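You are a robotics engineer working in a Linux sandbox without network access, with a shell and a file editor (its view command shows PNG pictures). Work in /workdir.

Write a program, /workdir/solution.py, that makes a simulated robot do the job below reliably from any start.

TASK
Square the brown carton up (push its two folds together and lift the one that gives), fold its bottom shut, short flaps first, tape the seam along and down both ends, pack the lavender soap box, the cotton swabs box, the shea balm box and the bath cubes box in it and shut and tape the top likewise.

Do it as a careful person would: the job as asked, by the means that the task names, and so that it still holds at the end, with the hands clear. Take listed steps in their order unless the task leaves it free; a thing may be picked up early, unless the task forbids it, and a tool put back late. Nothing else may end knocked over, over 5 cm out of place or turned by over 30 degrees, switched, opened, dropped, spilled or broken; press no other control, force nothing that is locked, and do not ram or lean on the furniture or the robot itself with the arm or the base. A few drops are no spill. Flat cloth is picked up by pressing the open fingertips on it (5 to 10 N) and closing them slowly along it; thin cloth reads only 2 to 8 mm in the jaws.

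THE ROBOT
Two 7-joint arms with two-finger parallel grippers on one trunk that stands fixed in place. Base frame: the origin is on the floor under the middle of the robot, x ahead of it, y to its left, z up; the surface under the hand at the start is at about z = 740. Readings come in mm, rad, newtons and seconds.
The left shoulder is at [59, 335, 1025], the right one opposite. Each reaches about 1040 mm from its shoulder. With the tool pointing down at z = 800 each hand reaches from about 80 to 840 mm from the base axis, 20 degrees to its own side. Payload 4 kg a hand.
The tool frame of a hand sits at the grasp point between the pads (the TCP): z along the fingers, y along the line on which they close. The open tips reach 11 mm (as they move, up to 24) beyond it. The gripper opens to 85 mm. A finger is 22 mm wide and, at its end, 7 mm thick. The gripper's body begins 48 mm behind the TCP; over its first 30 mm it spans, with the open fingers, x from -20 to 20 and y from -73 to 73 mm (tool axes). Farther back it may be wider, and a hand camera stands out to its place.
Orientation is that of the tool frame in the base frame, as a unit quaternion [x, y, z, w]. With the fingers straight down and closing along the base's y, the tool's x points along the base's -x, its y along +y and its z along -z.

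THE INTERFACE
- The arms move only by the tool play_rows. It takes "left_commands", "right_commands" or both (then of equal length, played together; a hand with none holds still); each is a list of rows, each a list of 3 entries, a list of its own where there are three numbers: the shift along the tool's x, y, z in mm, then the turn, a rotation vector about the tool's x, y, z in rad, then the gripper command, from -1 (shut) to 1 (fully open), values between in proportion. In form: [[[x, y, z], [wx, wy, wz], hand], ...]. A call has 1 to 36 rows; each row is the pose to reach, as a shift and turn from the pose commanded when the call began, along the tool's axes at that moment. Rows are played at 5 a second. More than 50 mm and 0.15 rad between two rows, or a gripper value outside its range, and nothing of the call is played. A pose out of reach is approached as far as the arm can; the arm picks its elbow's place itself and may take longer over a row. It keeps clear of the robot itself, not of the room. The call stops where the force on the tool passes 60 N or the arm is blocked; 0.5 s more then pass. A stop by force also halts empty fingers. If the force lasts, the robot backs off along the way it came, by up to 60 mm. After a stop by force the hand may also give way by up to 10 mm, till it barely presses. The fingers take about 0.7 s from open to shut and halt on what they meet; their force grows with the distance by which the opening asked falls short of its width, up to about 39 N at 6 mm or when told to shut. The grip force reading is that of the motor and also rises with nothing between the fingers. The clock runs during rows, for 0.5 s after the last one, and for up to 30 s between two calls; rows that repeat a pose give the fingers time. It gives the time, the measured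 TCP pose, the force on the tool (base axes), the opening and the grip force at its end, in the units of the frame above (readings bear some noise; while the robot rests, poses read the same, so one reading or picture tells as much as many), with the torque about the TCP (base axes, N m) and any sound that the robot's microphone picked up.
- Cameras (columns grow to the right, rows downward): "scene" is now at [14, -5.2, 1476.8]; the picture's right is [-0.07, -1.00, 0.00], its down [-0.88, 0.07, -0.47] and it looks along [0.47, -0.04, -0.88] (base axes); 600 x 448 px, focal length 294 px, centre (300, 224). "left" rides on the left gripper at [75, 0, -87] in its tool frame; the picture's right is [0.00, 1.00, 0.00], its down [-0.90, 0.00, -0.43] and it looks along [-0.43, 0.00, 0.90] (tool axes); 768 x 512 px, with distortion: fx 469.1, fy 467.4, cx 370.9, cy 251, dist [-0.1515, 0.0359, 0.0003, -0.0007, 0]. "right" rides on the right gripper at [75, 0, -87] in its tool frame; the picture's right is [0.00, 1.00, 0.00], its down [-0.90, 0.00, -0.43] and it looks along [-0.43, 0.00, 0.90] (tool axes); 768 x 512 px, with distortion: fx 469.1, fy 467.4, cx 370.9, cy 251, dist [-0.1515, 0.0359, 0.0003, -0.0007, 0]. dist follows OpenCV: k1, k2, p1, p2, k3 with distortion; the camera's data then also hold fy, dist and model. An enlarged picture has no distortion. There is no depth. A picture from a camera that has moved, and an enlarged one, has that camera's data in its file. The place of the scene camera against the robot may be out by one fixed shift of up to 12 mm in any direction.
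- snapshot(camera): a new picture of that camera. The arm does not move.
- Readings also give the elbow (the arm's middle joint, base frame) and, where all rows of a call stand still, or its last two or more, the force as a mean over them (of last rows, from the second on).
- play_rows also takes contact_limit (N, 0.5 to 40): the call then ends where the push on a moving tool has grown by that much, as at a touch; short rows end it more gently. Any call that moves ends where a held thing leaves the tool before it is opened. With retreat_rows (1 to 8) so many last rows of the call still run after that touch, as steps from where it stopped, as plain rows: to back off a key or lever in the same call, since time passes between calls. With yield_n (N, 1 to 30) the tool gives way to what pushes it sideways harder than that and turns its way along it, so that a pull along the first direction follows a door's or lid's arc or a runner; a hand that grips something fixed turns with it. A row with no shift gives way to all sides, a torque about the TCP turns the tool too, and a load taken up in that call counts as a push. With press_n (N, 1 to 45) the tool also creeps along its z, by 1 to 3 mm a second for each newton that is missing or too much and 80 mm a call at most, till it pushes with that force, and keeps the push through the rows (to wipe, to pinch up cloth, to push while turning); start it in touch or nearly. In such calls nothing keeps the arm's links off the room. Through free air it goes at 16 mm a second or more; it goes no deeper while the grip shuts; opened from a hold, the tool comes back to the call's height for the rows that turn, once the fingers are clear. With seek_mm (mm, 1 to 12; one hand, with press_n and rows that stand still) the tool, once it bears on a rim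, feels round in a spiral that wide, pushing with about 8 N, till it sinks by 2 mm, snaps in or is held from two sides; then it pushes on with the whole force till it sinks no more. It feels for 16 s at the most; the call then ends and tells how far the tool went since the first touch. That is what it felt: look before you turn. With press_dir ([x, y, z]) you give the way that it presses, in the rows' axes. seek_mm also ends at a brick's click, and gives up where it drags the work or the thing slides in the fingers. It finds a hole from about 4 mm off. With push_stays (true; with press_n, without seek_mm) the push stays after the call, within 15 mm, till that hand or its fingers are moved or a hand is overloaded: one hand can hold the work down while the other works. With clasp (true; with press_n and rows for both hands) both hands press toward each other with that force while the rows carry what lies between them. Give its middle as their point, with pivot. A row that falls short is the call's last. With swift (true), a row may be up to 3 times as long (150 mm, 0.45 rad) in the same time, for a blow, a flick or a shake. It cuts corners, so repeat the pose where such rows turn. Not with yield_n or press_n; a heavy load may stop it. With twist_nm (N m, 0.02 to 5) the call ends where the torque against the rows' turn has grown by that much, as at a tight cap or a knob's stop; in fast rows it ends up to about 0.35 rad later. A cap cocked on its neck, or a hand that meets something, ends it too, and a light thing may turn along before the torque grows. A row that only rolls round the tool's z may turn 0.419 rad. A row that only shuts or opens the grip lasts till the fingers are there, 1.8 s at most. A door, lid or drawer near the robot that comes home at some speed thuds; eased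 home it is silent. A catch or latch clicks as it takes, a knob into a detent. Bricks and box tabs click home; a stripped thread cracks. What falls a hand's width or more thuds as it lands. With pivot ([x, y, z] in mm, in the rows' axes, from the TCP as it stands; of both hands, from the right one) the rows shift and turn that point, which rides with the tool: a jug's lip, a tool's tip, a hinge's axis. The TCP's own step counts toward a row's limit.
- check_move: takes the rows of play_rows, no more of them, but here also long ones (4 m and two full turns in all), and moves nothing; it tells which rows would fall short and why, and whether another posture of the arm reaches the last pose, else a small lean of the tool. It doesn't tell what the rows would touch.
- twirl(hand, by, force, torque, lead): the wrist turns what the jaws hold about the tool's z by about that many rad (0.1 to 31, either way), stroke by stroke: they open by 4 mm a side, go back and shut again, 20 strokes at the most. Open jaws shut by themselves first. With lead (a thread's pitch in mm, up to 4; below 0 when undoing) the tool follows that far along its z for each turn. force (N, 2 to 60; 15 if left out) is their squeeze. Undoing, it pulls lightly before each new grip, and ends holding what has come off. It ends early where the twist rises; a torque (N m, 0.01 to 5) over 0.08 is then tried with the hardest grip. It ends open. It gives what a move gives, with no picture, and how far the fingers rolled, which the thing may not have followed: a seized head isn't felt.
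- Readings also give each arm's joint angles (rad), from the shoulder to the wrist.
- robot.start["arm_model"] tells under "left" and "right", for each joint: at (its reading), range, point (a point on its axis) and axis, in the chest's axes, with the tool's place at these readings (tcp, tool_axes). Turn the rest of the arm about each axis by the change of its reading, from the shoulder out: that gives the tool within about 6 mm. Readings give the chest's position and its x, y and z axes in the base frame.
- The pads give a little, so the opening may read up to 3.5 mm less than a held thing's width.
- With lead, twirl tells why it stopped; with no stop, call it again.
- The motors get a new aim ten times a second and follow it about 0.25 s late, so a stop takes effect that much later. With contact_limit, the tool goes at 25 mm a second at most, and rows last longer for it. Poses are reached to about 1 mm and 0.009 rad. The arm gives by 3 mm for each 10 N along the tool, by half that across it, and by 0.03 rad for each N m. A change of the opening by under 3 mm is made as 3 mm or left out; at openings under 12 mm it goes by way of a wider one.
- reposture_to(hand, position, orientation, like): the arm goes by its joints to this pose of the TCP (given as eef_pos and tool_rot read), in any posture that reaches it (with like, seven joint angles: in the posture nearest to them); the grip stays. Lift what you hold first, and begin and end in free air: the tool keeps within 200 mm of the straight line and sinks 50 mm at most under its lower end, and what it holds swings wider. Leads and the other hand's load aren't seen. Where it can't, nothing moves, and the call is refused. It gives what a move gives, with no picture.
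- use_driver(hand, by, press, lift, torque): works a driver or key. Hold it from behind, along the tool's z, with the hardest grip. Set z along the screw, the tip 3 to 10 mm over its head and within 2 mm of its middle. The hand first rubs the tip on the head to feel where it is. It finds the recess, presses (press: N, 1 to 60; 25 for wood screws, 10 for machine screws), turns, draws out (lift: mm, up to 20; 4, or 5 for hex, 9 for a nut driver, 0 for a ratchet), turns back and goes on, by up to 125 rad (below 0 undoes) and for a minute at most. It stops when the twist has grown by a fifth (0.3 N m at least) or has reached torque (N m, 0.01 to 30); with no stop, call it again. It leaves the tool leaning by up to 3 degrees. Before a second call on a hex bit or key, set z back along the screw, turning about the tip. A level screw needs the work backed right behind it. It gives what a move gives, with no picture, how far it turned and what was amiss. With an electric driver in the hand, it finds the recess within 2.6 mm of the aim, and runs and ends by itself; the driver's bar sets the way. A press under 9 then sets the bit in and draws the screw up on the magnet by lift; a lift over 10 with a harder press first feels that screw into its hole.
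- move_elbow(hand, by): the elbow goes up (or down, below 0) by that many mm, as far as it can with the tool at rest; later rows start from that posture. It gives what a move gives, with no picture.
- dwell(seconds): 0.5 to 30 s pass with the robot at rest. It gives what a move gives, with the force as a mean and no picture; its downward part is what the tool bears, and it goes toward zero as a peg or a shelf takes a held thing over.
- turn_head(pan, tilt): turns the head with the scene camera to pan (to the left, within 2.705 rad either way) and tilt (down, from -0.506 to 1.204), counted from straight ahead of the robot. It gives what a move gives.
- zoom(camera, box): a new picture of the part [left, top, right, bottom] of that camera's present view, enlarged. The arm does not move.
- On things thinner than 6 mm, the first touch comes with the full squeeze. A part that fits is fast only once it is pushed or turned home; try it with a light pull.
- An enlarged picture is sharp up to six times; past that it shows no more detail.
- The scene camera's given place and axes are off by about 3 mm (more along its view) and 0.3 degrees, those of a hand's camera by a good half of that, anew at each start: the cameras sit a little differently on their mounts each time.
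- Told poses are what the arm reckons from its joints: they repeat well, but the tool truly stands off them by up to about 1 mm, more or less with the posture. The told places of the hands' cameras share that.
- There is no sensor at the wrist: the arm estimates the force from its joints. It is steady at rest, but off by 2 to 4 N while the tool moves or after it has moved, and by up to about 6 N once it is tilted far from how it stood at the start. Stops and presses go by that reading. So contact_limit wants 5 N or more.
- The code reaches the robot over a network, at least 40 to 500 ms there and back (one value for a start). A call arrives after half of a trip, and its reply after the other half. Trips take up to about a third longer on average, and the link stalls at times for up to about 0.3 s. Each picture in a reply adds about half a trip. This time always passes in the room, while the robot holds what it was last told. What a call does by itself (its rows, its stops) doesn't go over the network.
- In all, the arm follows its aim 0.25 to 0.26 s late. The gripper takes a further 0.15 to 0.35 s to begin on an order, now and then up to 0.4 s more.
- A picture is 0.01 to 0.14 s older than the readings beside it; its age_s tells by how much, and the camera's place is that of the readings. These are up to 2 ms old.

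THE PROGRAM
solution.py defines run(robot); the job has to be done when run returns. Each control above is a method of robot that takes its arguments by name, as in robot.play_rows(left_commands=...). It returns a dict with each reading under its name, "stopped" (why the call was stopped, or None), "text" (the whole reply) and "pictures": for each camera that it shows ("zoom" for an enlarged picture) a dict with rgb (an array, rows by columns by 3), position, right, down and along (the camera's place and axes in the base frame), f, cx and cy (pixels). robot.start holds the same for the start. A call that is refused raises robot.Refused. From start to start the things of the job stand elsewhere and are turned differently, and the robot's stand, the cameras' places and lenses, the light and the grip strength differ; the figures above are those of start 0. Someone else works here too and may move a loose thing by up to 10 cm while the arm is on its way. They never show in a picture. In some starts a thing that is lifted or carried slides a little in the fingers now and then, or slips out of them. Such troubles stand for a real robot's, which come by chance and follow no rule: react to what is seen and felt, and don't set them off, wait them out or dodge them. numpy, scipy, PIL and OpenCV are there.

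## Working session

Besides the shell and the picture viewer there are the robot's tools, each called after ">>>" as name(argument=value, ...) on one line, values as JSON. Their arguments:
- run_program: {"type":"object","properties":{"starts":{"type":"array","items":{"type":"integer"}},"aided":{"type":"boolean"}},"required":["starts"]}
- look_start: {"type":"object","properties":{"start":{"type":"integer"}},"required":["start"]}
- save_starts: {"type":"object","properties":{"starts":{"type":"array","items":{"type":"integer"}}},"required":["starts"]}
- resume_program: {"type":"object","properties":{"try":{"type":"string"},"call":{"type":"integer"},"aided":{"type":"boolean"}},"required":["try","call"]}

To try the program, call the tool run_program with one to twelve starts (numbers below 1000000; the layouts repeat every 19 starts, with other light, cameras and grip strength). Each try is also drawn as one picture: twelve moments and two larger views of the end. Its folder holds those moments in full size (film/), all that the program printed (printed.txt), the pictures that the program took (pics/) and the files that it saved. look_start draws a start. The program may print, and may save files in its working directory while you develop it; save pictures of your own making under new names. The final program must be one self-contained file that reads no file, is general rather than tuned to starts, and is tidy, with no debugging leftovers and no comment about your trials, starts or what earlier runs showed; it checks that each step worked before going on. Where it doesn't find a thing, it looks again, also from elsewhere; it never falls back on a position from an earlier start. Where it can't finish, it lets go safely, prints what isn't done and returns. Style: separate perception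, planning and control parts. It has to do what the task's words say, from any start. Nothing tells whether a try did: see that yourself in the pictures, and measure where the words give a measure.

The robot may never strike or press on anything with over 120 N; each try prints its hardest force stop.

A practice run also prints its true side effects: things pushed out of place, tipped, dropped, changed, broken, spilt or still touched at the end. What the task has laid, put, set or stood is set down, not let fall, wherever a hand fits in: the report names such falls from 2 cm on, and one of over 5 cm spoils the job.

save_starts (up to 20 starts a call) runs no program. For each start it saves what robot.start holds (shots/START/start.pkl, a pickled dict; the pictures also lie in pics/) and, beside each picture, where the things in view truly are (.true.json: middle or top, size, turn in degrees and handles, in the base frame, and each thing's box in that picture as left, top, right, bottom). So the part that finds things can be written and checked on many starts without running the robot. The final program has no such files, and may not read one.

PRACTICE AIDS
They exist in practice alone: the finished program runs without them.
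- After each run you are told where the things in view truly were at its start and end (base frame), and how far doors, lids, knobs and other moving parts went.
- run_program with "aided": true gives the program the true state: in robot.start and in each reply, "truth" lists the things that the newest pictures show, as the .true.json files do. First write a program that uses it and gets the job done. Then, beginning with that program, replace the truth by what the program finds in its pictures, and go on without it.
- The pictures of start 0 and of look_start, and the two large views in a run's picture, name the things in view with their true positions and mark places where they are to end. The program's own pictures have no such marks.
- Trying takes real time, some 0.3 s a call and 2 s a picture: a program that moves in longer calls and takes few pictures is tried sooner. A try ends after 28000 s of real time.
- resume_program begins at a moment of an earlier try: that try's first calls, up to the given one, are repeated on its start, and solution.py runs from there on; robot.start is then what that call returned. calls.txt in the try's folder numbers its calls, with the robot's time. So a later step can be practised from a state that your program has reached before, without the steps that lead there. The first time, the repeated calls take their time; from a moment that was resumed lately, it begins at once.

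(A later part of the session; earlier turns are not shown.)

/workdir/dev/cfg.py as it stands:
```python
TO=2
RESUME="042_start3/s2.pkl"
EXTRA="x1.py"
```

```bash
cd /workdir && cat dev/s/2_plan.py
```

```text
# ======================================================================================
# Planning: hand poses for each manoeuvre, and where on the table to do them
# ======================================================================================

FOLD_GAP = 68.0             # the fingers' spread on the flat carton and on its end walls
CLASP_HALF = 108.0          # a clasp aims this far from the middle, so that it squeezes gently
CLASP_TILT, TURN_TILT = 50.0, 12.0
HOLD_SIDE = 33.0            # the hand on the short flaps leaves this room for the first long flap
START_LEAN, FIRST_LEAN, TOP_LEAN, END_LEAN, CUT_LEAN = 10.0, 15.0, 20.0, 54.0, 34.0
START_DEPTH, END_DEPTH = 48.0, 74.0
APPROACH = ((90, -72, FIRST_LEAN, -70), (90, -80, FIRST_LEAN, -30), (90, -OUT_LONG, FIRST_LEAN, -15),
            (45, 0, FIRST_LEAN, -13), (0, 0, FIRST_LEAN, -13), (0, -START_DEPTH, START_LEAN, -13))
STRIP = ((0, -START_DEPTH, START_LEAN, 0), (90, -HALF_LONG, FIRST_LEAN, 0), (90, HALF_LONG, TOP_LEAN, 0),
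         (180, 0, END_LEAN, 0), (180, END_DEPTH, END_LEAN, 0), (180, END_DEPTH, CUT_LEAN, -20))
STACK_OFFSET, GRIP_DEPTH = 49.0, 18.0

# The carton's section about the clasped point as (away from the robot, up), before each quarter turn.
QUARTER_TURNS = {
    "open": ((-FLAT_HALF, FLAT_HALF), (-OUT_SHORT, OUT_SHORT)),
    "inverted": ((-OUT_SHORT, OUT_SHORT), (-FLAT_HALF, WALL / 2 + BOARD)),
    "lying": ((-FLAT_HALF + 12, WALL / 2 + BOARD + 12), (-OUT_SHORT, OUT_SHORT)),
}


def slide_poses(flat, height):
    """Both hands on top of the flat carton."""
    return (Pose.touching(flat.at(FLAT_LEFT + 40, 0, height), axes(-Z, flat.u), FOLD_GAP),
            Pose.touching(flat.at(FLAT_RIGHT - 40, 0, height), axes(-Z, flat.u), FOLD_GAP))


def left_fold_pose(flat, tilt, push):
    """The left fingers against the fold that stays on the table."""
    spot = flat.at(FLAT_LEFT + push, 0, 1.5 + 2 * PAD_HALF * sin(tilt) + 3 * ramp(tilt, 15, 30))
    return Pose.touching(spot, leaning(-flat.u, tilt, -flat.u), FOLD_GAP, x=-PAD_HALF)


def right_fold_pose(flat, angle, push=0.0, press=0.0, hooked=False):
    """The right fingers on the fold that rises, with the end walls at this angle to the table.

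    The near finger keeps to the wall; on the way up the far one swings over the top to press on it.
    """
    u, w = flat.u, flat.w
    dip, swing = (1.0, 1.0) if hooked else (ramp(angle, 45, 62), ramp(angle, 60, 82))
    closing = cos(13 * dip) * (u * sin(55 * swing) - w * cos(55 * swing)) - sin(13 * dip) * Z
    fingers = -Z + np.tan(np.radians(15 * (1 - dip))) * u
    fingers = unit(fingers - closing * (fingers @ closing))
    side = np.cross(closing, fingers)
    R = axes(fingers, side * np.sign(side @ (u + w)))
    short = 2 * HALF_SHORT
    height = max(2.0, short * sin(angle) - 4 - press)
    along = HALF_LONG + short * cos(angle) + BOARD * sin(angle)
    if angle > 80:
        along -= max(0.0, BOARD + short * sin(angle) - height) * cos(angle) / sin(angle)
    spot = flat.at(along - push, -FOLD_GAP / 2, height) - FOLD_GAP / 2 * closing
    return Pose.touching(spot, R, FOLD_GAP, x=-PAD_HALF)


def clasp_poses(middle, u, half, tilt, pitch=0.0):
    """Both hands against the end walls, leaning out by tilt and toward the robot by pitch."""
    up = cos(pitch) * Z - sin(pitch) * np.cross(Z, u)
    poses = []
    for out in (-u, u):
        R = axes(-sin(tilt) * out - cos(tilt) * up, -cos(tilt) * out + sin(tilt) * up)
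        poses.append(Pose.touching(middle + half * out, R, FOLD_GAP, x=PAD_HALF))
    return tuple(poses)


def clasp_height(section, turned):
    """How high the clasped point is while the carton, turned by this angle, just touches the table."""
    return max(a * sin(turned) - b * cos(turned) for a, b in itertools.product(*section))


def pinch_pose(carton, rim, gap):
    """A hand astride the far long flap."""
    return Pose(carton.at(0, HALF_SHORT + BOARD / 2, rim + FLAP - 18), axes(-Z, -carton.u), gap)


def flap_point(hinge, out, angle, radius):
    """A point on the outer face of a flap that is folded in by this angle."""
    return hinge + radius * (cos(angle) * Z - sin(angle) * out) + BOARD * (cos(angle) * out + sin(angle) * Z)


def short_flap_poses(carton, rim, left_angle, right_angle, back=0.0):
    """The shut left hand behind its short flap, and the open right hand astride the other one."""
    u, height, tilt = carton.u, rim - SHORT_DROP, 20 + 25 * ramp(left_angle, 10, 45)
    hinge = carton.at(-HALF_LONG - back, HOLD_SIDE - 9, height)
    radius, edge = (56.0, -PAD_HALF) if left_angle <= 90 - tilt else (56.0 - 2 * PAD_HALF, PAD_HALF)
    R = spin(u, 12) @ leaning(-u, tilt, -u)
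    left = Pose.touching(flap_point(hinge, -u, left_angle, radius), R, 0.0, x=edge)
    hinge = carton.at(HALF_LONG + back, HOLD_SIDE, height)
    spot = flap_point(hinge, u, right_angle, 62.0 + 5.5 * ramp(right_angle, 60, 90))
    right = Pose.touching(spot - FULL_GAP / 2 * u, axes(-Z, carton.w), FULL_GAP)
    return left, right


def long_flap_pose(carton, rim, side, angle, press=0.0, lead=0.0):
    """The fingertips on the top edge of the long flap on this side; lead takes them toward its hinge.

    The camera is toward the far side for both hands, so the left hand leans more as it nears the right one.
    """
    out = side * carton.w
    tilt = 35.0 if side > 0 else 28 + 20 * ramp(angle, 0, 40)
    hinge, R = carton.at(0, side * HALF_SHORT, rim), leaning(out, tilt, carton.w)
    if angle <= 90 - tilt:
        spot, edge = flap_point(hinge, out, angle, FLAP), -lead
    else:
        spot, edge = flap_point(hinge, out, angle, FLAP - PAD_HALF - lead), PAD_HALF
    return Pose.touching(spot - press * Z, R, FULL_GAP / 2, x=side * edge)


def seam_hold_pose(carton, rim, press):
    """The left hand astride the seam, near the end that is taped last."""
    R = leaning(carton.u, 8, carton.u)
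    return Pose.touching(carton.at(62, 0, rim + BOARD - press), R, 72.0, x=PAD_HALF)


def side_hold_pose(carton, rim, press):
    """The left hand on the near long flap, out of the gun's way."""
    R = leaning(-carton.w, 43, carton.w)
    return Pose.touching(carton.at(0, -58, rim + BOARD - press), R, 72.0, x=-PAD_HALF)


@dataclass(frozen=True, eq=False)
class GunHold:
    """How the right hand holds the gun: the TCP and the tool's axes in the gun's frame."""
    p: np.ndarray
    R: np.ndarray

    @staticmethod
    def tilted(tilt):
        return GunHold(GUN_GRIP, leaning(-X, tilt, X))

    def hand(self, origin, frame, gap=0.0):
        """The hand's pose for the gun at this origin with these axes."""
        return Pose(origin + frame @ self.p, frame @ self.R, gap)

    def gun(self, pose):
        """The gun's origin and axes for the hand at this pose."""
        frame = pose.R @ self.R.T
        return pose.p - frame @ self.p, frame

    def lying(self, gun, gap):
        return self.hand(gun.at(0, 0, GUN_PLANE), gun.frame, gap)

    def rolling(self, carton, rim, face, run, lean, press):
        """The roller on the seam: face is 0 on the first end wall, 90 on top and 180 on the last end wall.

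        run counts along the face from the top edge or the top's middle, lean from upright toward the last end.
        """
        u = carton.u
        normal, ahead = sin(face) * Z - cos(face) * u, cos(face) * Z + sin(face) * u
        roller = carton.at(OUT_LONG * np.sign(face - 90), 0, rim + BOARD)
        roller = roller + run * ahead + (ROLLER_RADIUS - press) * normal
        frame = axes(carton.w, -cos(lean) * Z - sin(lean) * u)
        return self.hand(roller - frame @ GUN_ROLLER, frame)


def stack_pose(carton, end, base, size):
    """The left hand with a box at rest in this end of the carton, on a base of this height."""
    spot = carton.at(end * (STACK_OFFSET - 6), 0, FLOOR + base + size[2] - GRIP_DEPTH)
    return Pose.touching(spot, axes(-Z, -end * carton.u), size[0])


def box_pose(box, base, size, flip):
    """The left hand on a box whose x axis is its width; flip chooses the camera's side."""
    spot = box.at(0, flip * 6, base + size[2] - GRIP_DEPTH)
    return Pose.touching(spot, axes(-Z, flip * box.w), size[0])


def outline(u0, u1, w0, w1, step=25.0):
    """Points round a rectangle, as (u, w)."""
    us, ws = (np.linspace(a, b, 2 + int((b - a) / step)) for a, b in ((u0, u1), (w0, w1)))
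    return np.array([(u, w) for u in us for w in (w0, w1)] + [(u, w) for u in (u0, u1) for w in ws])


def line_distance(points, a, b):
    share = np.clip(np.sum((points - a) * (b - a), -1) / np.sum((b - a) ** 2, -1), 0, 1)
    return np.linalg.norm(points - a - share[..., None] * (b - a), axis=-1)


class SitePlanner:
    """Chooses places where the carton fits and both arms have room. Margins are in rad, or mm / 150."""

    SWIVELS = np.arange(0.0, 91.0, 10.0)
    CHEST_FRONT, CHEST_TOP = 170.0, 897.0

    def __init__(self, models, table):
        self.models, self.table = models, table
        self.sites = np.array([(x, y, 0.0) for x in range(320, 600, 10) for y in range(-340, -30, 10)])

    def margins(self, hand, pose, sites, load=()):
        """The margin of a pose that is shifted to each site, for each swivel of the elbow."""
        arm = self.models[hand]
        p, (side, _, along) = pose.p + sites, pose.R.T
        wrists = p - arm.hand * along
        elbows = arm.elbows(wrists, self.SWIVELS)
        span = np.linalg.norm(wrists - arm.shoulder, axis=1)
        bend = (span ** 2 - arm.upper ** 2 - arm.fore ** 2) / (2 * arm.upper * arm.fore)
        elbow_joint = np.arccos(np.clip(bend, -1, 1))
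        wrist_joint = np.arccos(np.clip((wrists[:, None] - elbows) @ along / arm.fore, -1, 1))
        joints = np.minimum(arm.high[3] - elbow_joint + 0.1, elbow_joint - 0.25 - np.maximum(0, bend - 1))
        joints = np.minimum(joints[:, None], np.minimum(arm.high[5] - wrist_joint, wrist_joint - 0.15))
        room = elbows[..., 2] - (TABLE + 200)
        balls = [(p, 25), (p - 60 * along, 60), (p - 97 * along + 80 * side, 22), (p - 130 * along, 42)]
        balls += [(point + sites, radius) for point, radius in load]
        for point, radius in balls:
            room = np.minimum(room, line_distance(point[:, None], arm.shoulder, elbows) - 48 - radius)
        for point, radius in balls + [(p - 220 * along, 42), (wrists, 48)]:
            chest = np.hypot(np.maximum(0, point[:, 0] - self.CHEST_FRONT), np.maximum(0, point[:, 2] - self.CHEST_TOP))
            post = line_distance(point, arm.shoulder, arm.shoulder - 130 * Z) - 50
            free = np.minimum(np.minimum(chest, post), self.table.leaflet_distance(point) - 10)
            room = np.minimum(room, free[:, None] - radius)
        return np.minimum(joints, room / 150)

    def floor_margin(self, yaw, points, sites, spare):
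        """The margin of an outline to the things on the table; negative where it has less than `spare`."""
        spots = sites[:, None, :2] + points @ Place(0, 0, yaw).frame[:2, :2].T
        return (self.table.clearance(spots).min(1) - spare) / 60

    def edge_margin(self, yaw, sites):
        """How well the middle of each wall stands inside the table's edge."""
        walls = np.array([(-OUT_LONG, 0), (OUT_LONG, 0), (0, -OUT_SHORT), (0, OUT_SHORT)])
        return (self.table.inside(sites[:, None, :2] + walls @ Place(0, 0, yaw).frame[:2, :2].T).min(1) - 10) / 120

    def turning_site(self, near, flat):
        """Where to tip the carton over, and the hands' pitch at the start; if flat, it is also opened there."""
        footprint = [outline(-185, 185, -FLAT_HALF, FLAT_HALF)]
        if flat:
            footprint = [outline(-OUT_LONG, FLAT_RIGHT, -FLAT_HALF, FLAT_HALF),
                         outline(FLAT_LEFT - 34, FLAT_RIGHT + 32, -45, 45)]
        best = (-np.inf,)
        for yaw, pitch in itertools.product((-102, -96, -90, -84, -78), (40, 30, 20)):
            origin = Place(0, 0, yaw)
            score = np.minimum(self.floor_margin(yaw, np.vstack(footprint), self.sites, 2),
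                               self.edge_margin(yaw, self.sites))
            poses = [clasp_poses(origin.at(0, 0, height), origin.u, half, CLASP_TILT, pitch - turned)
                     for height, turned in ((OUT_SHORT, 0), (FLAT_HALF, 0), (FLAT_HALF, 90), (70, 90))
                     for half in (CLASP_HALF, 135)]
            if flat:
                poses += [(left_fold_pose(origin, 30, 0), right_fold_pose(origin, angle)) for angle in (2, 96, 140)]
            for pair in poses:
                for hand, pose in zip(HANDS, pair):
                    score = np.minimum(score, self.margins(hand, pose, self.sites).max(1))
            away = np.hypot(self.sites[:, 0] - near.x, self.sites[:, 1] - near.y)
            score = np.minimum(score, 0.3) - away / 6000 - abs(yaw + 90) / 600 + pitch / 1500
            i = score.argmax()
            best = max(best, (score[i], *self.sites[i, :2], yaw, pitch))
        if best[0] < -0.1:
            raise Trouble("there is no room on the table to turn the carton over")
        return Place(*best[1:4]), best[4]

    def gun_hold(self, gun):
        """The most tilted hold, up to 25 degrees, in which the right arm reaches the gun."""
        for tilt in (25, 20, 15, 10, 5):
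            hold = GunHold.tilted(tilt)
            if self.margins("right", hold.lying(gun, 0), np.zeros((1, 3))).max() > 0.13:
                return hold
        return GunHold.tilted(0)

    def taping_margins(self, origin, hold, sites, rims):
        """The right arm's margin along the whole strip, for each swivel of its elbow."""
        result = np.inf
        for rim in rims:
            for where in APPROACH + STRIP:
                pose = hold.rolling(origin, rim, *where)
                middle, frame = hold.gun(pose)
                load = ((middle + frame @ GUN_BUTT, 20), (middle + frame @ GUN_HUB, ROLL_RADIUS + 3))
                result = np.minimum(result, self.margins("right", pose, sites, load))
        return result

    def taping_site(self, hold, rim):
        """Where to shut and tape the carton, and to pack it if it stands upright."""
        best = (-np.inf,)
        for yaw in range(-170, -114, 5):
            origin = Place(0, 0, yaw)
            score = np.minimum(self.floor_margin(yaw, outline(-OUT_LONG, OUT_LONG, -OUT_SHORT, OUT_SHORT), self.sites, 8),
                               self.edge_margin(yaw, self.sites))
            sites = self.sites[score > -0.1]
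            score = np.minimum(score[score > -0.1], self.taping_margins(origin, hold, sites, [rim]).max(1))
            poses = [(hand, pose.moved(lift * Z)) for angle, lift in ((0, 40), (45, 0), (90, 0))
                     for hand, pose in zip(HANDS, short_flap_poses(origin, rim, angle, angle, back=lift / 2))]
            poses += [(hand, long_flap_pose(origin, rim, side, angle).moved(lift * Z))
                      for hand, side in zip(HANDS, (-1, 1)) for angle, lift in ((0, 30), (90, 0))]
            poses += [("left", seam_hold_pose(origin, rim, press)) for press in (0, -65)]
            poses += [("left", side_hold_pose(origin, rim, 0))]
            if rim == RIM_UPRIGHT:
                poses += [("left", stack_pose(origin, end, 185, (50, 80, 40))) for end in (-1, 1)]
            for hand, pose in poses:
                score = np.minimum(score, self.margins(hand, pose, sites).max(1))
            if len(sites):
                i = score.argmax()
                best = max(best, (score[i], *sites[i, :2], yaw))
        if best[0] < -0.05:
            raise Trouble("there is no room on the table to tape the carton")
        return Place(*best[1:])

    def slide_path(self, start, goal):
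        """Places by which the flat carton gets to the goal with the most room."""
        points = outline(FLAT_LEFT, FLAT_RIGHT, -FLAT_HALF, FLAT_HALF)
        middle = (FLAT_LEFT + FLAT_RIGHT) / 2
        a, b = start.shifted(middle), goal.shifted(middle)
        best = None
        for turned, dx, dy in itertools.product((0.5, 0.15, 0.85), (0, -25, -50), (0, -25, 25)):
            half = a.toward(b, 0.5)
            via = Place(half.x + dx, half.y + dy, a.toward(b, turned).yaw)
            path = [p.toward(q, f).shifted(-middle) for p, q in ((a, via), (via, b)) for f in (0.25, 0.5, 0.75, 1)]
            room = [self.table.clearance(p.at()[:2] + points @ p.frame[:2, :2].T).min() for p in path]
            score = np.minimum(room, 25).sum() + 4 * min(min(room), 15) - np.hypot(dx, dy) / 10
            if best is None or score > best[0]:
                best = (score, path)
        return best[1]
```

```bash
cd /workdir && cat dev/s/3_control.py
```

```text
# ======================================================================================
# Control
# ======================================================================================

class Arms:
    """Moves the hands through poses in the base frame and keeps track of what they were last told."""

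    ROWS_PER_CALL = 36

    def __init__(self, robot, models):
        self.robot, self.models, self.reading = robot, models, robot.start
        self.told = {hand: self.measured(hand) for hand in HANDS}
        self.sounds = []

    def measured(self, hand):
        turn = Rotation.from_quat(self.reading[hand + "_tool_rot"]).as_matrix()
        return Pose(np.array(self.reading[hand + "_eef_pos"], float), turn, self.opening(hand))

    def opening(self, hand):
        return float(self.reading[hand + "_opening"])

    def joints(self, hand):
        return np.array(self.reading[hand + "_joint angles"], float)

    def force(self, hand):
        return np.array(self.reading[hand + "_ft_force"], float)

    def give(self, hand):
        """How far a load has pushed the hand off the pose it was told."""
        return self.measured(hand).p - self.told[hand].p

    def _note(self, reading):
        self.reading = reading
        self.sounds += [line for line in reading["text"].splitlines() if line.startswith("heard")]

    def _adopt(self, hand):
        self.told[hand] = self.measured(hand).opened(self.told[hand].gap)

    def _rows(self, legs, step, turn):
        """Poses for each hand, row by row, through its waypoints; the hands pass their waypoints together."""
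        now = {hand: self.told[hand] for hand in legs}
        rows = []
        for i in range(max(map(len, legs.values()))):
            goal = {hand: poses[min(i, len(poses) - 1)] for hand, poses in legs.items()}
            count = max(max(np.linalg.norm(goal[hand].p - now[hand].p) / step,
                            np.linalg.norm(now[hand].turn_to(goal[hand])) / turn) for hand in legs)
            count = max(1, int(np.ceil(count - 1e-6)))
            rows += [{hand: now[hand].toward(goal[hand], k / count) for hand in legs} for k in range(1, count + 1)]
            now = goal
        return rows

    def _play(self, rows, options):
        """One call. Returns the number of rows that were done, and why it stopped, if it did."""
        commands = {}
        for hand in rows[0]:
            start = self.told[hand]
            commands[hand + "_commands"] = [
                [(start.R.T @ (row[hand].p - start.p)).tolist(), start.turn_to(row[hand]).tolist(),
                 float(np.clip(2 * row[hand].gap / FULL_GAP - 1, -1, 1))] for row in rows]
        try:
            self._note(self.robot.play_rows(**commands, **options))
        except self.robot.Refused as refusal:
            raise Trouble(f"a move was refused: {refusal}") from refusal
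        stop = self.reading["stopped"]
        if not stop:
            self.told.update(rows[-1])
            short = [line for line in self.reading["text"].splitlines() if "out of reach" in line]
            for hand in rows[0]:
                if any(line.startswith(hand) for line in short):
                    self._adopt(hand)
            return len(rows), short[0] if short else None
        number = re.search(r"row (\d+)", stop)
        done = min(int(number.group(1)), len(rows)) if number else len(rows)
        self.told.update(rows[done - 1])
        for hand in HANDS:
            self._adopt(hand)
        return done, stop

    def reposture(self, hand, pose, q=None):
        """Go by the joints to a nearby pose in free air, in this posture or the usual one."""
        q = self.models[hand].usual(pose) if q is None else q
        try:
            self._note(self.robot.reposture_to(hand=hand, position=pose.p.tolist(), like=q.tolist(),
                                               orientation=Rotation.from_matrix(pose.R).as_quat().tolist()))
        except self.robot.Refused:
            return
        self.told[hand] = pose.opened(self.told[hand].gap)

    def unwind(self, hand):
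        """Bring an arm whose hand is far from everything into its usual posture, if it is not."""
        model, q = self.models[hand], self.joints(hand)
        if q[1] < 0.05 or q[5] < 0.1 or abs(q[4]) > 2 or model.swivel(model.forward(q)[2]) < 3:
            self.reposture(hand, self.told[hand])

    def _set_elbow(self, hand, q):
        """Swing the elbow to its place in this posture, with the tool at rest."""
        model = self.models[hand]
        now = model.forward(self.joints(hand))[2]
        if model.swivel(now) < 2:
            return self.reposture(hand, self.told[hand], q)
        try:
            self._note(self.robot.move_elbow(hand=hand, by=float(model.forward(q)[2][3, 2] - now[3, 2])))
        except self.robot.Refused:
            pass

    def ready_elbow(self, hand, poses, enough=0.05):
        """Set the elbow so that the arm can follow the poses. Returns how many of them it then can."""
        model, q = self.models[hand], self.joints(hand)
        margins = model.margins_along(q, poses)
        if margins.min() >= enough:
            return len(poses)

        def merit(margins, swivel):
            return np.minimum.accumulate(np.minimum(margins, 0.35)).mean() + min(margins.min(), 0.35) - abs(swivel - 40) / 900

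        best = (merit(margins, 40), margins, None)
        for swivel, posture in model.swung(q, self.told[hand]):
            margins = model.margins_along(posture, poses)
            if merit(margins, swivel) > best[0] + 0.01:
                best = (merit(margins, swivel), margins, posture)
        _, margins, posture = best
        if posture is not None:
            self._set_elbow(hand, posture)
        tight = np.flatnonzero(margins < min(0.04, margins[0] - 0.01))
        return max(2, tight[0] - 2) if len(tight) else len(poses)

    def prepare(self, left=None, right=None):
        """Set the elbows for a whole manoeuvre while the hands are still free."""
        for hand, poses in zip(HANDS, (left, right)):
            if poses is not None:
                self.ready_elbow(hand, [row[hand] for row in self._rows({hand: list(poses)}, 60, 0.2)], enough=0.25)

    def move(self, left=None, right=None, step=45.0, turn=0.13, rest=0, **options):
        """Play waypoints (or one pose) for one hand or both. Returns whether a touch ended it early."""
        legs = {hand: [poses] if isinstance(poses, Pose) else list(poses)
                for hand, poses in zip(HANDS, (left, right)) if poses is not None}
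        rows = self._rows(legs, step, turn)
        rows += rows[-1:] * rest
        for _ in range(len(rows) + 4):
            if not rows:
                break
            before = dict(self.told)
            count = min(self.ready_elbow(hand, [row[hand] for row in rows[:self.ROWS_PER_CALL]]) for hand in rows[0])
            done, stop = self._play(rows[:count], options)
            if not stop:
                rows = rows[done:]
            elif "left the tool" in stop:
                # Fingers that come free of a load read like a loss, so go on; callers check what they carry.
                rest_of = [{**before, **row} for row in rows[done - 1:]]
                rows = self._rows({hand: [row[hand] for row in rest_of] for hand in HANDS}, step, turn)
            elif "contact_limit" in options and "out of reach" not in stop:
                return True
            else:
                raise Trouble(stop)
        return False

    def grip(self, hand, gap):
        self.move(**{hand: self.told[hand].opened(gap)}, rest=4)

    def lift(self, left=None, right=None, step=30.0):
        """Shift the hands by these vectors."""
        shifts = {hand: shift for hand, shift in zip(HANDS, (left, right)) if shift is not None}
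        self.move(**{hand: self.told[hand].moved(shift) for hand, shift in shifts.items()}, step=step)

    def _roll_path(self, hand, goal):
        """Waypoints to the goal that roll the way round for which the wrist has the room."""
        start = self.told[hand]
        upright = [spin_between(pose.R[:, 2], -Z) @ pose.R for pose in (start, goal)]
        roll = np.degrees(np.arctan2(np.cross(upright[0][:, 0], upright[1][:, 0])[2], upright[0][:, 0] @ upright[1][:, 0]))
        model, best = self.models[hand], None
        for angle in (roll, roll - 360 * np.sign(roll)):
            path = []
            for share in np.linspace(0, 1, 9)[1:]:
                along = unit((1 - share) * start.R[:, 2] + share * goal.R[:, 2])
                R = spin_between(-Z, along) @ spin(Z, share * angle) @ upright[0]
                path.append(Pose(start.p + share * (goal.p - start.p), R, goal.gap))
            q, beyond = self.joints(hand), 0.0
            for pose in path:
                q = model.follow(q, pose, limited=False)[0]
                beyond = max(beyond, abs(q[6]) - 2.6)
            cost = beyond + abs(angle) / 720
            if best is None or cost < best[0]:
                best = (cost, path)
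        return best[1]

    def swing(self, left=None, right=None):
        """Go straight to poses in free air, however far the hands have to roll."""
        self.move(**{hand: self._roll_path(hand, goal) for hand, goal in zip(HANDS, (left, right)) if goal is not None},
                  turn=0.145)
```

```bash
cd /workdir && cat dev/s/4_job.py
```

```text
# ======================================================================================
# The job
# ======================================================================================

class Job:
    """The steps in their order. Each looks before it touches, and looks again to see that it worked."""

    ASIDE = {"left": np.array([430.0, 210.0, 1035.0]), "right": np.array([430.0, -520.0, 1035.0])}

    def __init__(self, robot):
        models = {hand: ArmModel(robot.start, hand) for hand in HANDS}
        self.arms = Arms(robot, models)
        self.sight = Sight(robot)
        self.planner = SitePlanner(models, None)
        self.carton = self.gun = self.site = self.pitch = None

    def steps(self):
        return [
            ("look the table over", self.survey),
            ("slide the flat carton clear", self.slide_flat),
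            ("square the carton up", self.square_up),
            ("stand it bottom up", lambda: self.quarter_turn("open")),
            ("place it for taping", lambda: self.bring_to_taping("inverted open", RIM_INVERTED)),
            ("fold the bottom shut", lambda: self.fold_shut(RIM_INVERTED)),
            ("tape the bottom", lambda: self.tape(RIM_INVERTED)),
            ("place it for turning", self.carry_shut),
            ("lay it on its side", lambda: self.quarter_turn("inverted")),
            ("stand it upright", lambda: self.quarter_turn("lying", offset=-12)),
            ("place it for packing", lambda: self.bring_to_taping("upright open", RIM_UPRIGHT)),
            ("pack the four boxes", self.pack),
            ("fold the top shut", lambda: self.fold_shut(RIM_UPRIGHT)),
            ("tape the top", lambda: self.tape(RIM_UPRIGHT)),
        ]

    def aside(self, left=None, right=None):
        """Take the hands out of the view of the carton, each with its camera toward the given side."""
        self.arms.swing(**{hand: Pose(self.ASIDE[hand], axes(-Z, camera), FOLD_GAP)
                           for hand, camera in zip(HANDS, (left, right)) if camera is not None})
        for hand, camera in zip(HANDS, (left, right)):
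            if camera is not None:
                self.arms.unwind(hand)

    def look(self, shape):
        self.carton = self.sight.carton(shape, self.carton)
        return self.carton

    # ---- looking the table over

    def survey(self):
        arms = self.arms
        arms.move(**{hand: [arms.told[hand].level(max(1045, arms.told[hand].p[2])),
                            replace(arms.told[hand], p=self.ASIDE[hand])] for hand in HANDS})
        for hand in HANDS:
            arms.reposture(hand, Pose(self.ASIDE[hand], axes(-Z, X), FULL_GAP))
        self.planner.table, self.carton, self.gun = self.sight.survey()

    # ---- squaring up

    def slide_flat(self):
        self.site, self.pitch = self.planner.turning_site(self.carton, flat=True)
        arms, flat, goal = self.arms, self.carton, self.site
        arms.swing(*slide_poses(flat, 190))
        flat = self.look("flat")
        path = [slide_poses(place, 4) for place in [flat] + self.planner.slide_path(flat, goal)]
        arms.prepare(*zip(*path))
        arms.move(*slide_poses(flat, 35))
        arms.move(*path[0], step=8, rest=2)
        arms.move(*zip(*path), step=10, turn=0.05, rest=2)
        arms.move(*slide_poses(goal, 30), step=15)
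        arms.move(*slide_poses(goal, 120))
        self.carton = goal

    def open_tube(self, push):
        """Push the folds together, lift the right one, and fold the walls past square so that they stay."""
        arms, flat = self.arms, self.carton
        start = left_fold_pose(flat, 4, -10), right_fold_pose(flat, 2, -10)
        arms.swing(left=start[0].moved(120 * Z))
        away = left_fold_pose(flat, 10, -120).moved(170 * Z)
        arms.prepare([start[0], left_fold_pose(flat, 30, 0), away],
                     [right_fold_pose(flat, angle) for angle in (2, 45, 70, 96, 120, 144)])
        arms.move(*[[pose.moved(60 * Z), pose.moved(20 * Z)] for pose in start])
        arms.move(*start, step=8)
        for angles in ((2, 2, 3, 4, 6), (8, 11, 14, 18, 22, *range(26, 56, 5)), (*range(60, 90, 5), 88, 92, 96)):
            pushes = [push * ramp(angle, 45, 18) for angle in angles]
            tilts = [4 + 18 * ramp(angle, 50, 75) + 8 * ramp(angle, 85, 92) for angle in angles]
            arms.move([left_fold_pose(flat, tilt, p) for tilt, p in zip(tilts, pushes)],
                      [right_fold_pose(flat, angle, p) for angle, p in zip(angles, pushes)], step=4, turn=0.06, rest=2)
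        arms.move(right=right_fold_pose(flat, 97, press=11), step=2, rest=2)
        left = arms.told["left"]
        arms.move(left=[left.moved(10 * Z - 12 * flat.u), left.moved(70 * Z - 50 * flat.u), away])
        arms.move(right=[right_fold_pose(flat, angle, press=11 - 5 * ramp(angle, 105, 120))
                         for angle in np.linspace(97, 144, 12)], step=8, rest=2)
        arms.move(right=[right_fold_pose(flat, angle, press=6 - 10 * ramp(angle, 110, 90), hooked=True)
                         for angle in np.linspace(144, 85, 24)], step=8, rest=2)
        right = arms.told["right"]
        arms.move(right=[right.moved(30 * flat.u + 15 * Z), right.moved(100 * flat.u + 70 * Z)], step=15)

    def square_up(self):
        self.look("flat")
        self.open_tube(14)
        self.aside(left=-Y, right=Y)

    # ---- moving and turning the carton

    def clasp(self, poses, goal_poses):
        """Close both hands on the end walls; poses(half) gives them at that distance from the middle."""
        arms = self.arms
        arms.move(*poses(OUT_LONG + 22), step=30)
        arms.move(*poses(OUT_LONG + 4), step=10)
        arms.move(*poses(CLASP_HALF), step=3, rest=2)
        arms.move(*zip(*goal_poses), step=10, turn=0.06, rest=2)

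    def quarter_turn(self, shape, offset=0.0):
        """Tip the carton a quarter turn away from the robot, between both hands."""
        arms, section = self.arms, QUARTER_TURNS[shape]

        def poses(place, turned, half, lift=0.0):
            middle = place.at(0, 0, clasp_height(section, turned) + lift)
            return clasp_poses(middle, place.u, half, CLASP_TILT, self.pitch - turned)

        start = self.look(shape).shifted(w=offset)
        arms.swing(*poses(start, 0, OUT_LONG + 45, 90))
        path = [poses(start.toward(self.site, turned / 90), turned, CLASP_HALF, 10) for turned in range(0, 91, 6)]
        arms.prepare(*zip(*path))
        self.clasp(lambda half: poses(start, 0, half), path)
        arms.move(*poses(self.site, 90, CLASP_HALF, 1), step=3, rest=2)
        arms.move(*poses(self.site, 90, OUT_LONG + 8, 1), step=4)
        arms.move(*[[a, b] for a, b in zip(poses(self.site, 90, OUT_LONG + 25, 8), poses(self.site, 60, OUT_LONG + 70, 110))])
        self.carton = self.site

    def carry_shut(self):
        """Take the carton with its taped bottom up to where it can be tipped over, between both hands."""
        arms, start = self.arms, self.look("inverted")
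        goal, self.pitch = self.planner.turning_site(start, flat=False)

        def poses(place, half, lift=0.0):
            return clasp_poses(place.at(0, 0, RIM_INVERTED - 28 + lift), place.u, half, TURN_TILT)

        arms.swing(*poses(start, OUT_LONG + 25, 90))
        self.clasp(lambda half: poses(start, half),
                   [poses(start.toward(goal, share), CLASP_HALF, 7) for share in np.linspace(0, 1, 13)])
        arms.move(*poses(goal, CLASP_HALF, 0), step=3, rest=2)
        arms.move(*poses(goal, OUT_LONG + 8), step=4)
        arms.move(*poses(goal, OUT_LONG + 60, 40))
        self.carton = self.site = goal

    def drag_open(self, goal, rim):
        """Take the open carton to another place by its far long flap."""
        arms, start = self.arms, self.carton
        above = pinch_pose(start, rim, 40).moved(70 * Z)
        arms.swing(right=above.level(max(above.p[2], self.ASIDE["right"][2])))
        arms.move(right=above)
        arms.move(right=pinch_pose(start, rim, 40), step=15)
        arms.grip("right", 0)
        arms.move(right=[pinch_pose(start.toward(goal, share), rim + 1, 0) for share in np.linspace(0, 1, 16)],
                  step=12, turn=0.08, rest=2)
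        arms.move(right=pinch_pose(goal, rim, 40), rest=4)
        arms.lift(right=70 * Z)
        self.carton = goal

    def bring_to_taping(self, shape, rim):
        goal = self.planner.taping_site(self.planner.gun_hold(self.gun), rim)
        self.aside(left=X, right=Y)
        self.look(shape)
        self.drag_open(goal, rim)
        self.aside(right=goal.w)

    # ---- the flaps

    def fold_short_flaps(self, carton, rim):
        """Ends with the open right hand holding both short flaps down."""
        arms = self.arms
        start = short_flap_poses(carton, rim, 0, 0, back=18)
        arms.swing(*[pose.moved(lift * Z) for pose, lift in zip(start, (50, 60))])
        arms.move(*start, step=20)
        path = [short_flap_poses(carton, rim, min(95, angle + 15 * ramp(angle, 25, 55)), angle)
                for angle in range(0, 96, 5)]
        arms.move(*zip(*path), step=7, rest=2)
        above = start[0].moved(40 * Z).opened(FULL_GAP / 2)
        arms.move(left=[arms.told["left"].moved(12 * Z - 25 * carton.u), above, above.moved(-110 * carton.w)], step=25)

    def fold_long_flap(self, hand, carton, rim, lead):
        arms, side = self.arms, -1 if hand == "left" else 1
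        above = long_flap_pose(carton, rim, side, 0, press=-15)
        path = [long_flap_pose(carton, rim, side, angle, 4 * ramp(angle, 80, 50), lead * ramp(angle, 55, 85))
                for angle in np.linspace(0, 91, 16)]
        arms.swing(**{hand: above.moved(20 * Z + 30 * side * carton.w)})
        arms.prepare(**{hand: path})
        arms.move(**{hand: above}, step=20)
        arms.move(**{hand: path[0]}, step=4, rest=2)
        arms.move(**{hand: path}, step=6, rest=2)

    def fold_shut(self, rim):
        arms, stand = self.arms, "inverted" if rim == RIM_INVERTED else "upright"
        carton = self.look(stand + " open")
        self.fold_short_flaps(carton, rim)
        self.fold_long_flap("left", carton, rim, lead=20)
        arms.lift(right=110 * Z, step=20)
        self.fold_long_flap("right", carton, rim, lead=10)
        arms.move(*[[long_flap_pose(carton, rim, side, angle, lead=20 * ramp(angle, 30, 80))
                     for angle in np.linspace(90, 25, 12)] for side in (-1, 1)], step=8)
        arms.lift(left=50 * Z - 40 * carton.w, right=50 * Z + 40 * carton.w)
        self.aside(left=-Y, right=X)
        self.look(stand + " folded")

    # ---- the tape

    def take_gun(self):
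        arms = self.arms
        hold = self.planner.gun_hold(self.gun)
        arms.swing(right=hold.lying(self.gun, 50).moved(150 * Z))
        self.gun = self.sight.gun(self.gun)
        hold = self.planner.gun_hold(self.gun)
        grasp = hold.lying(self.gun, 50)
        arms.move(right=grasp.moved(50 * Z))
        arms.move(right=grasp, step=12)
        arms.grip("right", 0)
        arms.lift(right=200 * Z, step=20)
        if abs(arms.opening("right") - HANDLE_WIDTH) > 4:
            raise Trouble("the tape gun is not in the hand")
        return hold

    def return_gun(self, hold):
        arms = self.arms
        rest = hold.lying(self.gun, 0)
        arms.move(right=[rest.level(arms.told["right"].p[2]), rest.moved(30 * Z)], step=30, turn=0.1)
        arms.move(right=rest, step=5, rest=2)
        arms.grip("right", 50)
        arms.lift(right=150 * Z)

    def lay_strip(self, hold, carton, rim):
        arms = self.arms

        def roller(*where):
            return hold.rolling(carton, rim, *where)

        arms.swing(left=seam_hold_pose(carton, rim, -65).moved(-110 * carton.w))
        arms.prepare(left=[seam_hold_pose(carton, rim, press) for press in (-65, 13)] + [side_hold_pose(carton, rim, 13)],
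                     right=[roller(*where) for where in APPROACH + STRIP])
        arms.move(right=roller(*APPROACH[0]), step=30, turn=0.1)
        arms.move(left=[seam_hold_pose(carton, rim, press) for press in (-65, -45)], step=30)
        arms.move(left=seam_hold_pose(carton, rim, 13), step=6, rest=2)
        arms.move(right=[roller(*where) for where in APPROACH], step=25, turn=0.1, rest=2)
        arms.move(right=roller(0, -START_DEPTH, START_LEAN, 6), step=4, rest=2)
        arms.move(right=roller(0, 0, START_LEAN, 6), step=5, rest=1)
        arms.move(right=[roller(face, 0, START_LEAN + (FIRST_LEAN - START_LEAN) * face / 90, 5.5)
                         for face in np.linspace(0, 89.9, 7)], step=4)
        arms.move(right=roller(90, -78, FIRST_LEAN, 5), step=5, rest=2)
        arms.move(left=[seam_hold_pose(carton, rim, -10)], step=8)
        arms.move(left=seam_hold_pose(carton, rim, -40).moved(-30 * carton.w))
        arms.swing(left=side_hold_pose(carton, rim, -30))
        arms.move(left=side_hold_pose(carton, rim, 13), step=6, rest=2)
        arms.move(right=roller(90, OUT_LONG - 3, TOP_LEAN, 6), step=8, rest=1)
        arms.move(right=[roller(face, 0, TOP_LEAN + (END_LEAN - TOP_LEAN) * (face - 90) / 90, 6)
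                         for face in np.linspace(90.1, 180, 10)], step=30, turn=0.08, rest=1)
        arms.move(right=roller(180, END_DEPTH, END_LEAN, 6), step=6, rest=2)
        for lean in np.arange(46, CUT_LEAN - 1, -4):
            arms.sounds.clear()
            arms.move(right=roller(180, END_DEPTH, lean, 6), step=6, rest=2)
            if any("snap" in sound for sound in arms.sounds):
                break
        arms.move(right=roller(180, END_DEPTH - 10, 42, -22), step=6)
        arms.move(right=roller(180, -45, 42, -22), step=20)
        arms.move(left=side_hold_pose(carton, rim, -12), step=8)
        arms.lift(left=70 * Z - 30 * carton.w)

    def tape(self, rim):
        arms, stand = self.arms, "inverted" if rim == RIM_INVERTED else "upright"
        hold = self.take_gun()
        hover = hold.rolling(self.carton, rim, *APPROACH[0])
        arms.move(right=arms.told["right"].toward(hover, 0.25).level(hover.p[2] - 30), step=30, turn=0.1)
        carton = self.look(stand + " folded")
        self.lay_strip(hold, carton, rim)
        self.aside(left=-Y)
        self.return_gun(hold)
        self.aside(right=Y)
        self.look(stand)

    # ---- the goods

    def pack_box(self, name, end, base):
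        arms, size = self.arms, GOODS[name]
        box, stands_on = self.sight.box(name)
        flip = min((-1, 1), key=lambda f: -f * box.w @ unit((1, -1, 0)))
        grasp = box_pose(box, stands_on, size, flip).opened(size[0] + 22)
        arms.swing(left=grasp.moved(150 * Z))
        box, stands_on = self.sight.box(name)
        grasp = box_pose(box, stands_on, size, flip).opened(size[0] + 22)
        arms.move(left=grasp.moved(35 * Z))
        arms.move(left=grasp, step=12)
        arms.grip("left", size[0] - 3)
        rest = stack_pose(self.carton, end, base, size).opened(size[0] - 3)
        over = rest.moved((RIM_INVERTED + 18 - FLOOR - base) * Z)
        arms.move(left=arms.told["left"].level(over.p[2]), step=30)
        arms.swing(left=over)
        arms.move(left=rest.moved(20 * Z), step=20)
        arms.move(left=rest, step=5, rest=2)
        arms.grip("left", size[0] + 9)
        arms.move(left=arms.told["left"].level(over.p[2]), step=20)

    def pack(self):
        for name, end, base in (("bath cubes box", 1, 0), ("lavender soap box", -1, 0),
                                ("shea balm box", 1, 36), ("cotton swabs box", -1, 34)):
            self.aside(left=X)
            self.look("upright open")
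            self.pack_box(name, end, base)
        self.aside(left=X)


def run(robot):
    job = Job(robot)
    for name, step in job.steps():
        step()
```

```bash
cd /workdir && cat dev/h.py mk2.sh lg.sh dev/sub.py; ls runs | tail -5
```

```text
# ---------------- development harness ----------------
import os, pickle, sys, time, traceback
exec(open('/workdir/dev/table_truth.py').read())
np.set_printoptions(precision=1, suppress=True, linewidth=200)
CFG = dict(RESUME=None, TO=99, TRUE=True, EXTRA=None)
exec(open('/workdir/dev/cfg.py').read(), CFG)


def where():
    f, o = sys._getframe(), []
    while f:
        if type(f.f_locals.get('self')).__name__ == 'Job' and f.f_code.co_name[0] != '<':
            o.append(f'{f.f_code.co_name}:{f.f_lineno}')
        f = f.f_back
    return '<'.join(o[:2])


class Proxy:
    def __init__(s, robot, start, n):
        s.r, s.start, s.n, s.Refused, s.job, s.truth, s.k = robot, start, n, robot.Refused, None, {}, 0
        s.log = open('log.txt', 'w')
        s.pending = None

    def flush(s):
        if s.pending and s.job:
            a, t = s.job.arms, s.pending
            for h in t[1]:
                f = lambda v, d=1: ','.join(f'{x:.{d}f}' for x in v)
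                t[0] += f' |{h[0]} {f(a.measured(h).p, 0)} e {f(a.give(h))} F {f(a.force(h), 0)}'
                if a.reading[h + '_gripper_force'] > 3: t[0] += f' op {a.opening(h)}/{a.reading[h + "_gripper_force"]:.0f}'
                t[0] += f' q {f(a.joints(h))}'
            s.log.write(t[0] + t[2] + '\n'); s.log.flush()
        s.pending = None

    def __getattr__(s, name):
        def call(**k):
            s.flush()
            try:
                r = getattr(s.r, name)(**k)
            except s.Refused as e:
                s.log.write(f'REFUSED {name} {where()} {e}\n'); print('REFUSED', name, where(), str(e)[:200]); raise
            s.n += 1
            known = ('time_s', 'left_', 'right_', 'chest', 'head pan')
            extra = [l for l in r['text'].splitlines() if l and not l.startswith(known) and 'joints allow' not in l] if name not in ('zoom', 'snapshot') else []
            extra = ' ## ' + ' / '.join(extra)[:260] if extra else ''
            hs = [h for h in HANDS if h + '_commands' in k or k.get('hand') == h]
            s.pending = [f'{s.n} {r.get("time_s", 0):.0f}s {name[:4]} {where()}' + (f' by {k["by"]:.0f}' if 'by' in k else ''), hs, extra]
            if name in ('zoom', 'snapshot'):
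                s.truth = {t['name']: t for t in r.get('truth', [])}
                s.k += 1
                s.shot = dict(n=s.n, where=where(), picture=r['pictures']['zoom' if name == 'zoom' else k['camera']], camera=k['camera'], truth=s.truth,
                              reading={a: b for a, b in s.job.arms.reading.items() if a not in ('pictures', 'truth', 'text')}, tag=getattr(s.job.sight, 'tag', None) if s.job else None)
                pickle.dump(s.shot, open(f'shot_{s.n:03d}.pkl', 'wb'))
                s.pending[2] = ' ' + angles(s.truth)
            return r
        return call


def angles(T):
    d = {''.join(x[0] for x in n.split()[2:]).upper(): int(t['now']) for n, t in T.items() if 'now' in t}
    o = ' '.join(f'{k}={v}' for k, v in sorted(d.items(), key=lambda kv: kv[0][1:] + kv[0]))
    if 'brown carton' in T: o += ' F%s y%s t%s' % tuple(T['brown carton'][k] for k in ('centre', 'yaw', 'tilt'))
    return o


def true_place(T, shape):
    F, L, B = [np.array(T['brown carton' + k]['centre']) if 'brown carton' + k in T else None for k in ('', ' left wall', ' back wall')]
    if shape == 'flat':
        u = unit((B - L) * [1, 1, 0]); c = F if F is not None else L + 35 * u
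    else:
        c = (F + B) / 2; u = unit((c - L) * [1, 1, 0])
    return Place(float(c[0]), float(c[1]), float(np.degrees(np.arctan2(u[1], u[0]))))


class TruthSight:
    def __init__(s, robot, *a):
        s.r, s.tag = robot, None

    def zoom(s, middle, half):
        v = View(s.scene); c = v.project(middle); r = half * v.focal[0] / np.linalg.norm(middle - v.position); W, H = v.size
        c = np.clip(c, [r * W / H, r], [W - r * W / H, H - r])
        s.r.zoom(camera='scene', box=[int(c[0] - r * W / H), int(c[1] - r), int(c[0] + r * W / H), int(c[1] + r)])

    def survey(s):
        s.tag = ('survey',)
        s.r.turn_head(pan=-0.3, tilt=1.0)
        s.scene = s.r.snapshot(camera='scene')['pictures']['scene']
        flat = true_place(s.r.truth, 'flat')
        L = min(pickle.load(open('/workdir/dev/layouts.pkl', 'rb')), key=lambda L: np.hypot(*(L['carton'][0][:2] - [flat.x, flat.y])) + abs(wrap(L['carton'][1] - flat.yaw)))
        s.zoom(np.array([500, 50, TABLE]), 330); s.zoom(np.array([480, -420, TABLE]), 360)
        return truth_table(L), flat, Place(*L['gun'])

    def carton(s, shape, expected):
        s.tag = (shape, (expected.x, expected.y, expected.yaw))
        s.zoom(expected.at(75, 0, 0) if shape == 'flat' else expected.at(0, 0, 110), 240)
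        got = true_place(s.r.truth, shape)
        print(f'{shape}: off {got.frame.T[:2] @ (got.at() - expected.at())} {wrap(got.yaw - expected.yaw):.1f}', angles(s.r.truth).split(' F[')[0])
        if shape == 'flat' and 'slide' in where():
            s.r.snapshot(camera='right'); s.r.snapshot(camera='left')
        return got

    def gun(s, expected):
        s.tag = ('gun', (expected.x, expected.y, expected.yaw))
        s.r.snapshot(camera='right')
        t = s.r.truth['red tape gun']
        return Place(*t['centre'][:2], t['yaw'])

    def box(s, name):
        s.tag = ('box', name)
        s.r.snapshot(camera='left')
        if name not in s.r.truth: s.r.snapshot(camera='scene')
        t = s.r.truth[name]
        return Place(*t['centre'][:2], t['yaw']), t['foot_top_z'][0] - TABLE


def freeze(v):
    if isinstance(v, (Place, Pose, GunHold)): return ('@' + type(v).__name__, dict(v.__dict__))
    if isinstance(v, dict): return {k: freeze(x) for k, x in v.items()}
    if type(v).__name__ in ('TruthTable', 'Table'): return ('@' + type(v).__name__, freeze(v.__dict__))
    if isinstance(v, list): return [freeze(x) for x in v]
    return v


def thaw(v):
    if isinstance(v, tuple) and v and isinstance(v[0], str) and v[0][0] == '@':
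        o = object.__new__(globals()[v[0][1:]]); o.__dict__.update(thaw(v[1])); return o
    if isinstance(v, dict): return {k: thaw(x) for k, x in v.items()}
    if isinstance(v, list): return [thaw(x) for x in v]
    return v


def run(robot):
    global Sight
    if CFG['TRUE']: Sight = TruthSight
    saved = pickle.load(open('/workdir/runs/' + CFG['RESUME'], 'rb')) if robot.start['time_s'] > 0 else None
    start = saved['start'] if saved else {k: v for k, v in robot.start.items()}
    proxy = Proxy(robot, start, saved['calls'] if saved else 0)
    job = proxy.job = Job(proxy)
    first = 0
    if saved:
        job.__dict__.update(thaw(saved['job'])); job.sight.__dict__.update(thaw(saved['sight']))
        job.arms.told, job.arms.reading, job.planner.table, first = thaw(saved['told']), robot.start, thaw(saved['table']), saved['step']
    t0 = time.time()
    try:
        for k, (name, step) in list(enumerate(job.steps()))[first:CFG['TO']]:
            step()
            keep = lambda o, skip: freeze({a: b for a, b in o.__dict__.items() if a not in skip})
            pickle.dump(dict(start=start, calls=proxy.n, step=k + 1, told=freeze(job.arms.told), table=freeze(job.planner.table),
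                             job=keep(job, ('arms', 'sight', 'planner')), sight=keep(job.sight, ('r', 'robot', 'arms', 'models'))), open(f's{k + 1}.pkl', 'wb'))
            print(f'== s{k + 1} call {proxy.n} {time.time() - t0:.0f}s', name)
        if CFG['EXTRA']:
            globals().update(job=job, arms=job.arms, robot=proxy); exec(open('/workdir/dev/' + CFG['EXTRA']).read(), globals())
    except Exception as e:
        print('FAILED', type(e).__name__, e, [f'{f.name}:{f.lineno}' for f in traceback.extract_tb(e.__traceback__)][-6:])
        proxy.snapshot(camera='scene')
    proxy.flush()
#!/bin/bash
# mk2.sh 'CFG lines' : development build
cd /workdir; printf '%s\n' "$@" > dev/cfg.py; cat $(ls dev/s/*.py | sort) dev/h.py > solution.py; python3 -m py_compile solution.py
#!/bin/bash
# lg.sh from to [run]
cd /workdir; R=${3:-$(ls -d runs/* | sort | tail -1)}; awk -v a=${1:-0} -v b=${2:-9999} '($1+0>=a && $1+0<=b)' $R/log.txt | cut -c1-${W:-330}
def sub(p,*pairs):
    p='/workdir/dev/'+p; s=open(p).read()
    for a,b in pairs:
        assert a in s,(p,a); s=s.replace(a,b)
    open(p,'w').write(s)
040_start0
041_start3
042_start3
043_start3
044_start3
```

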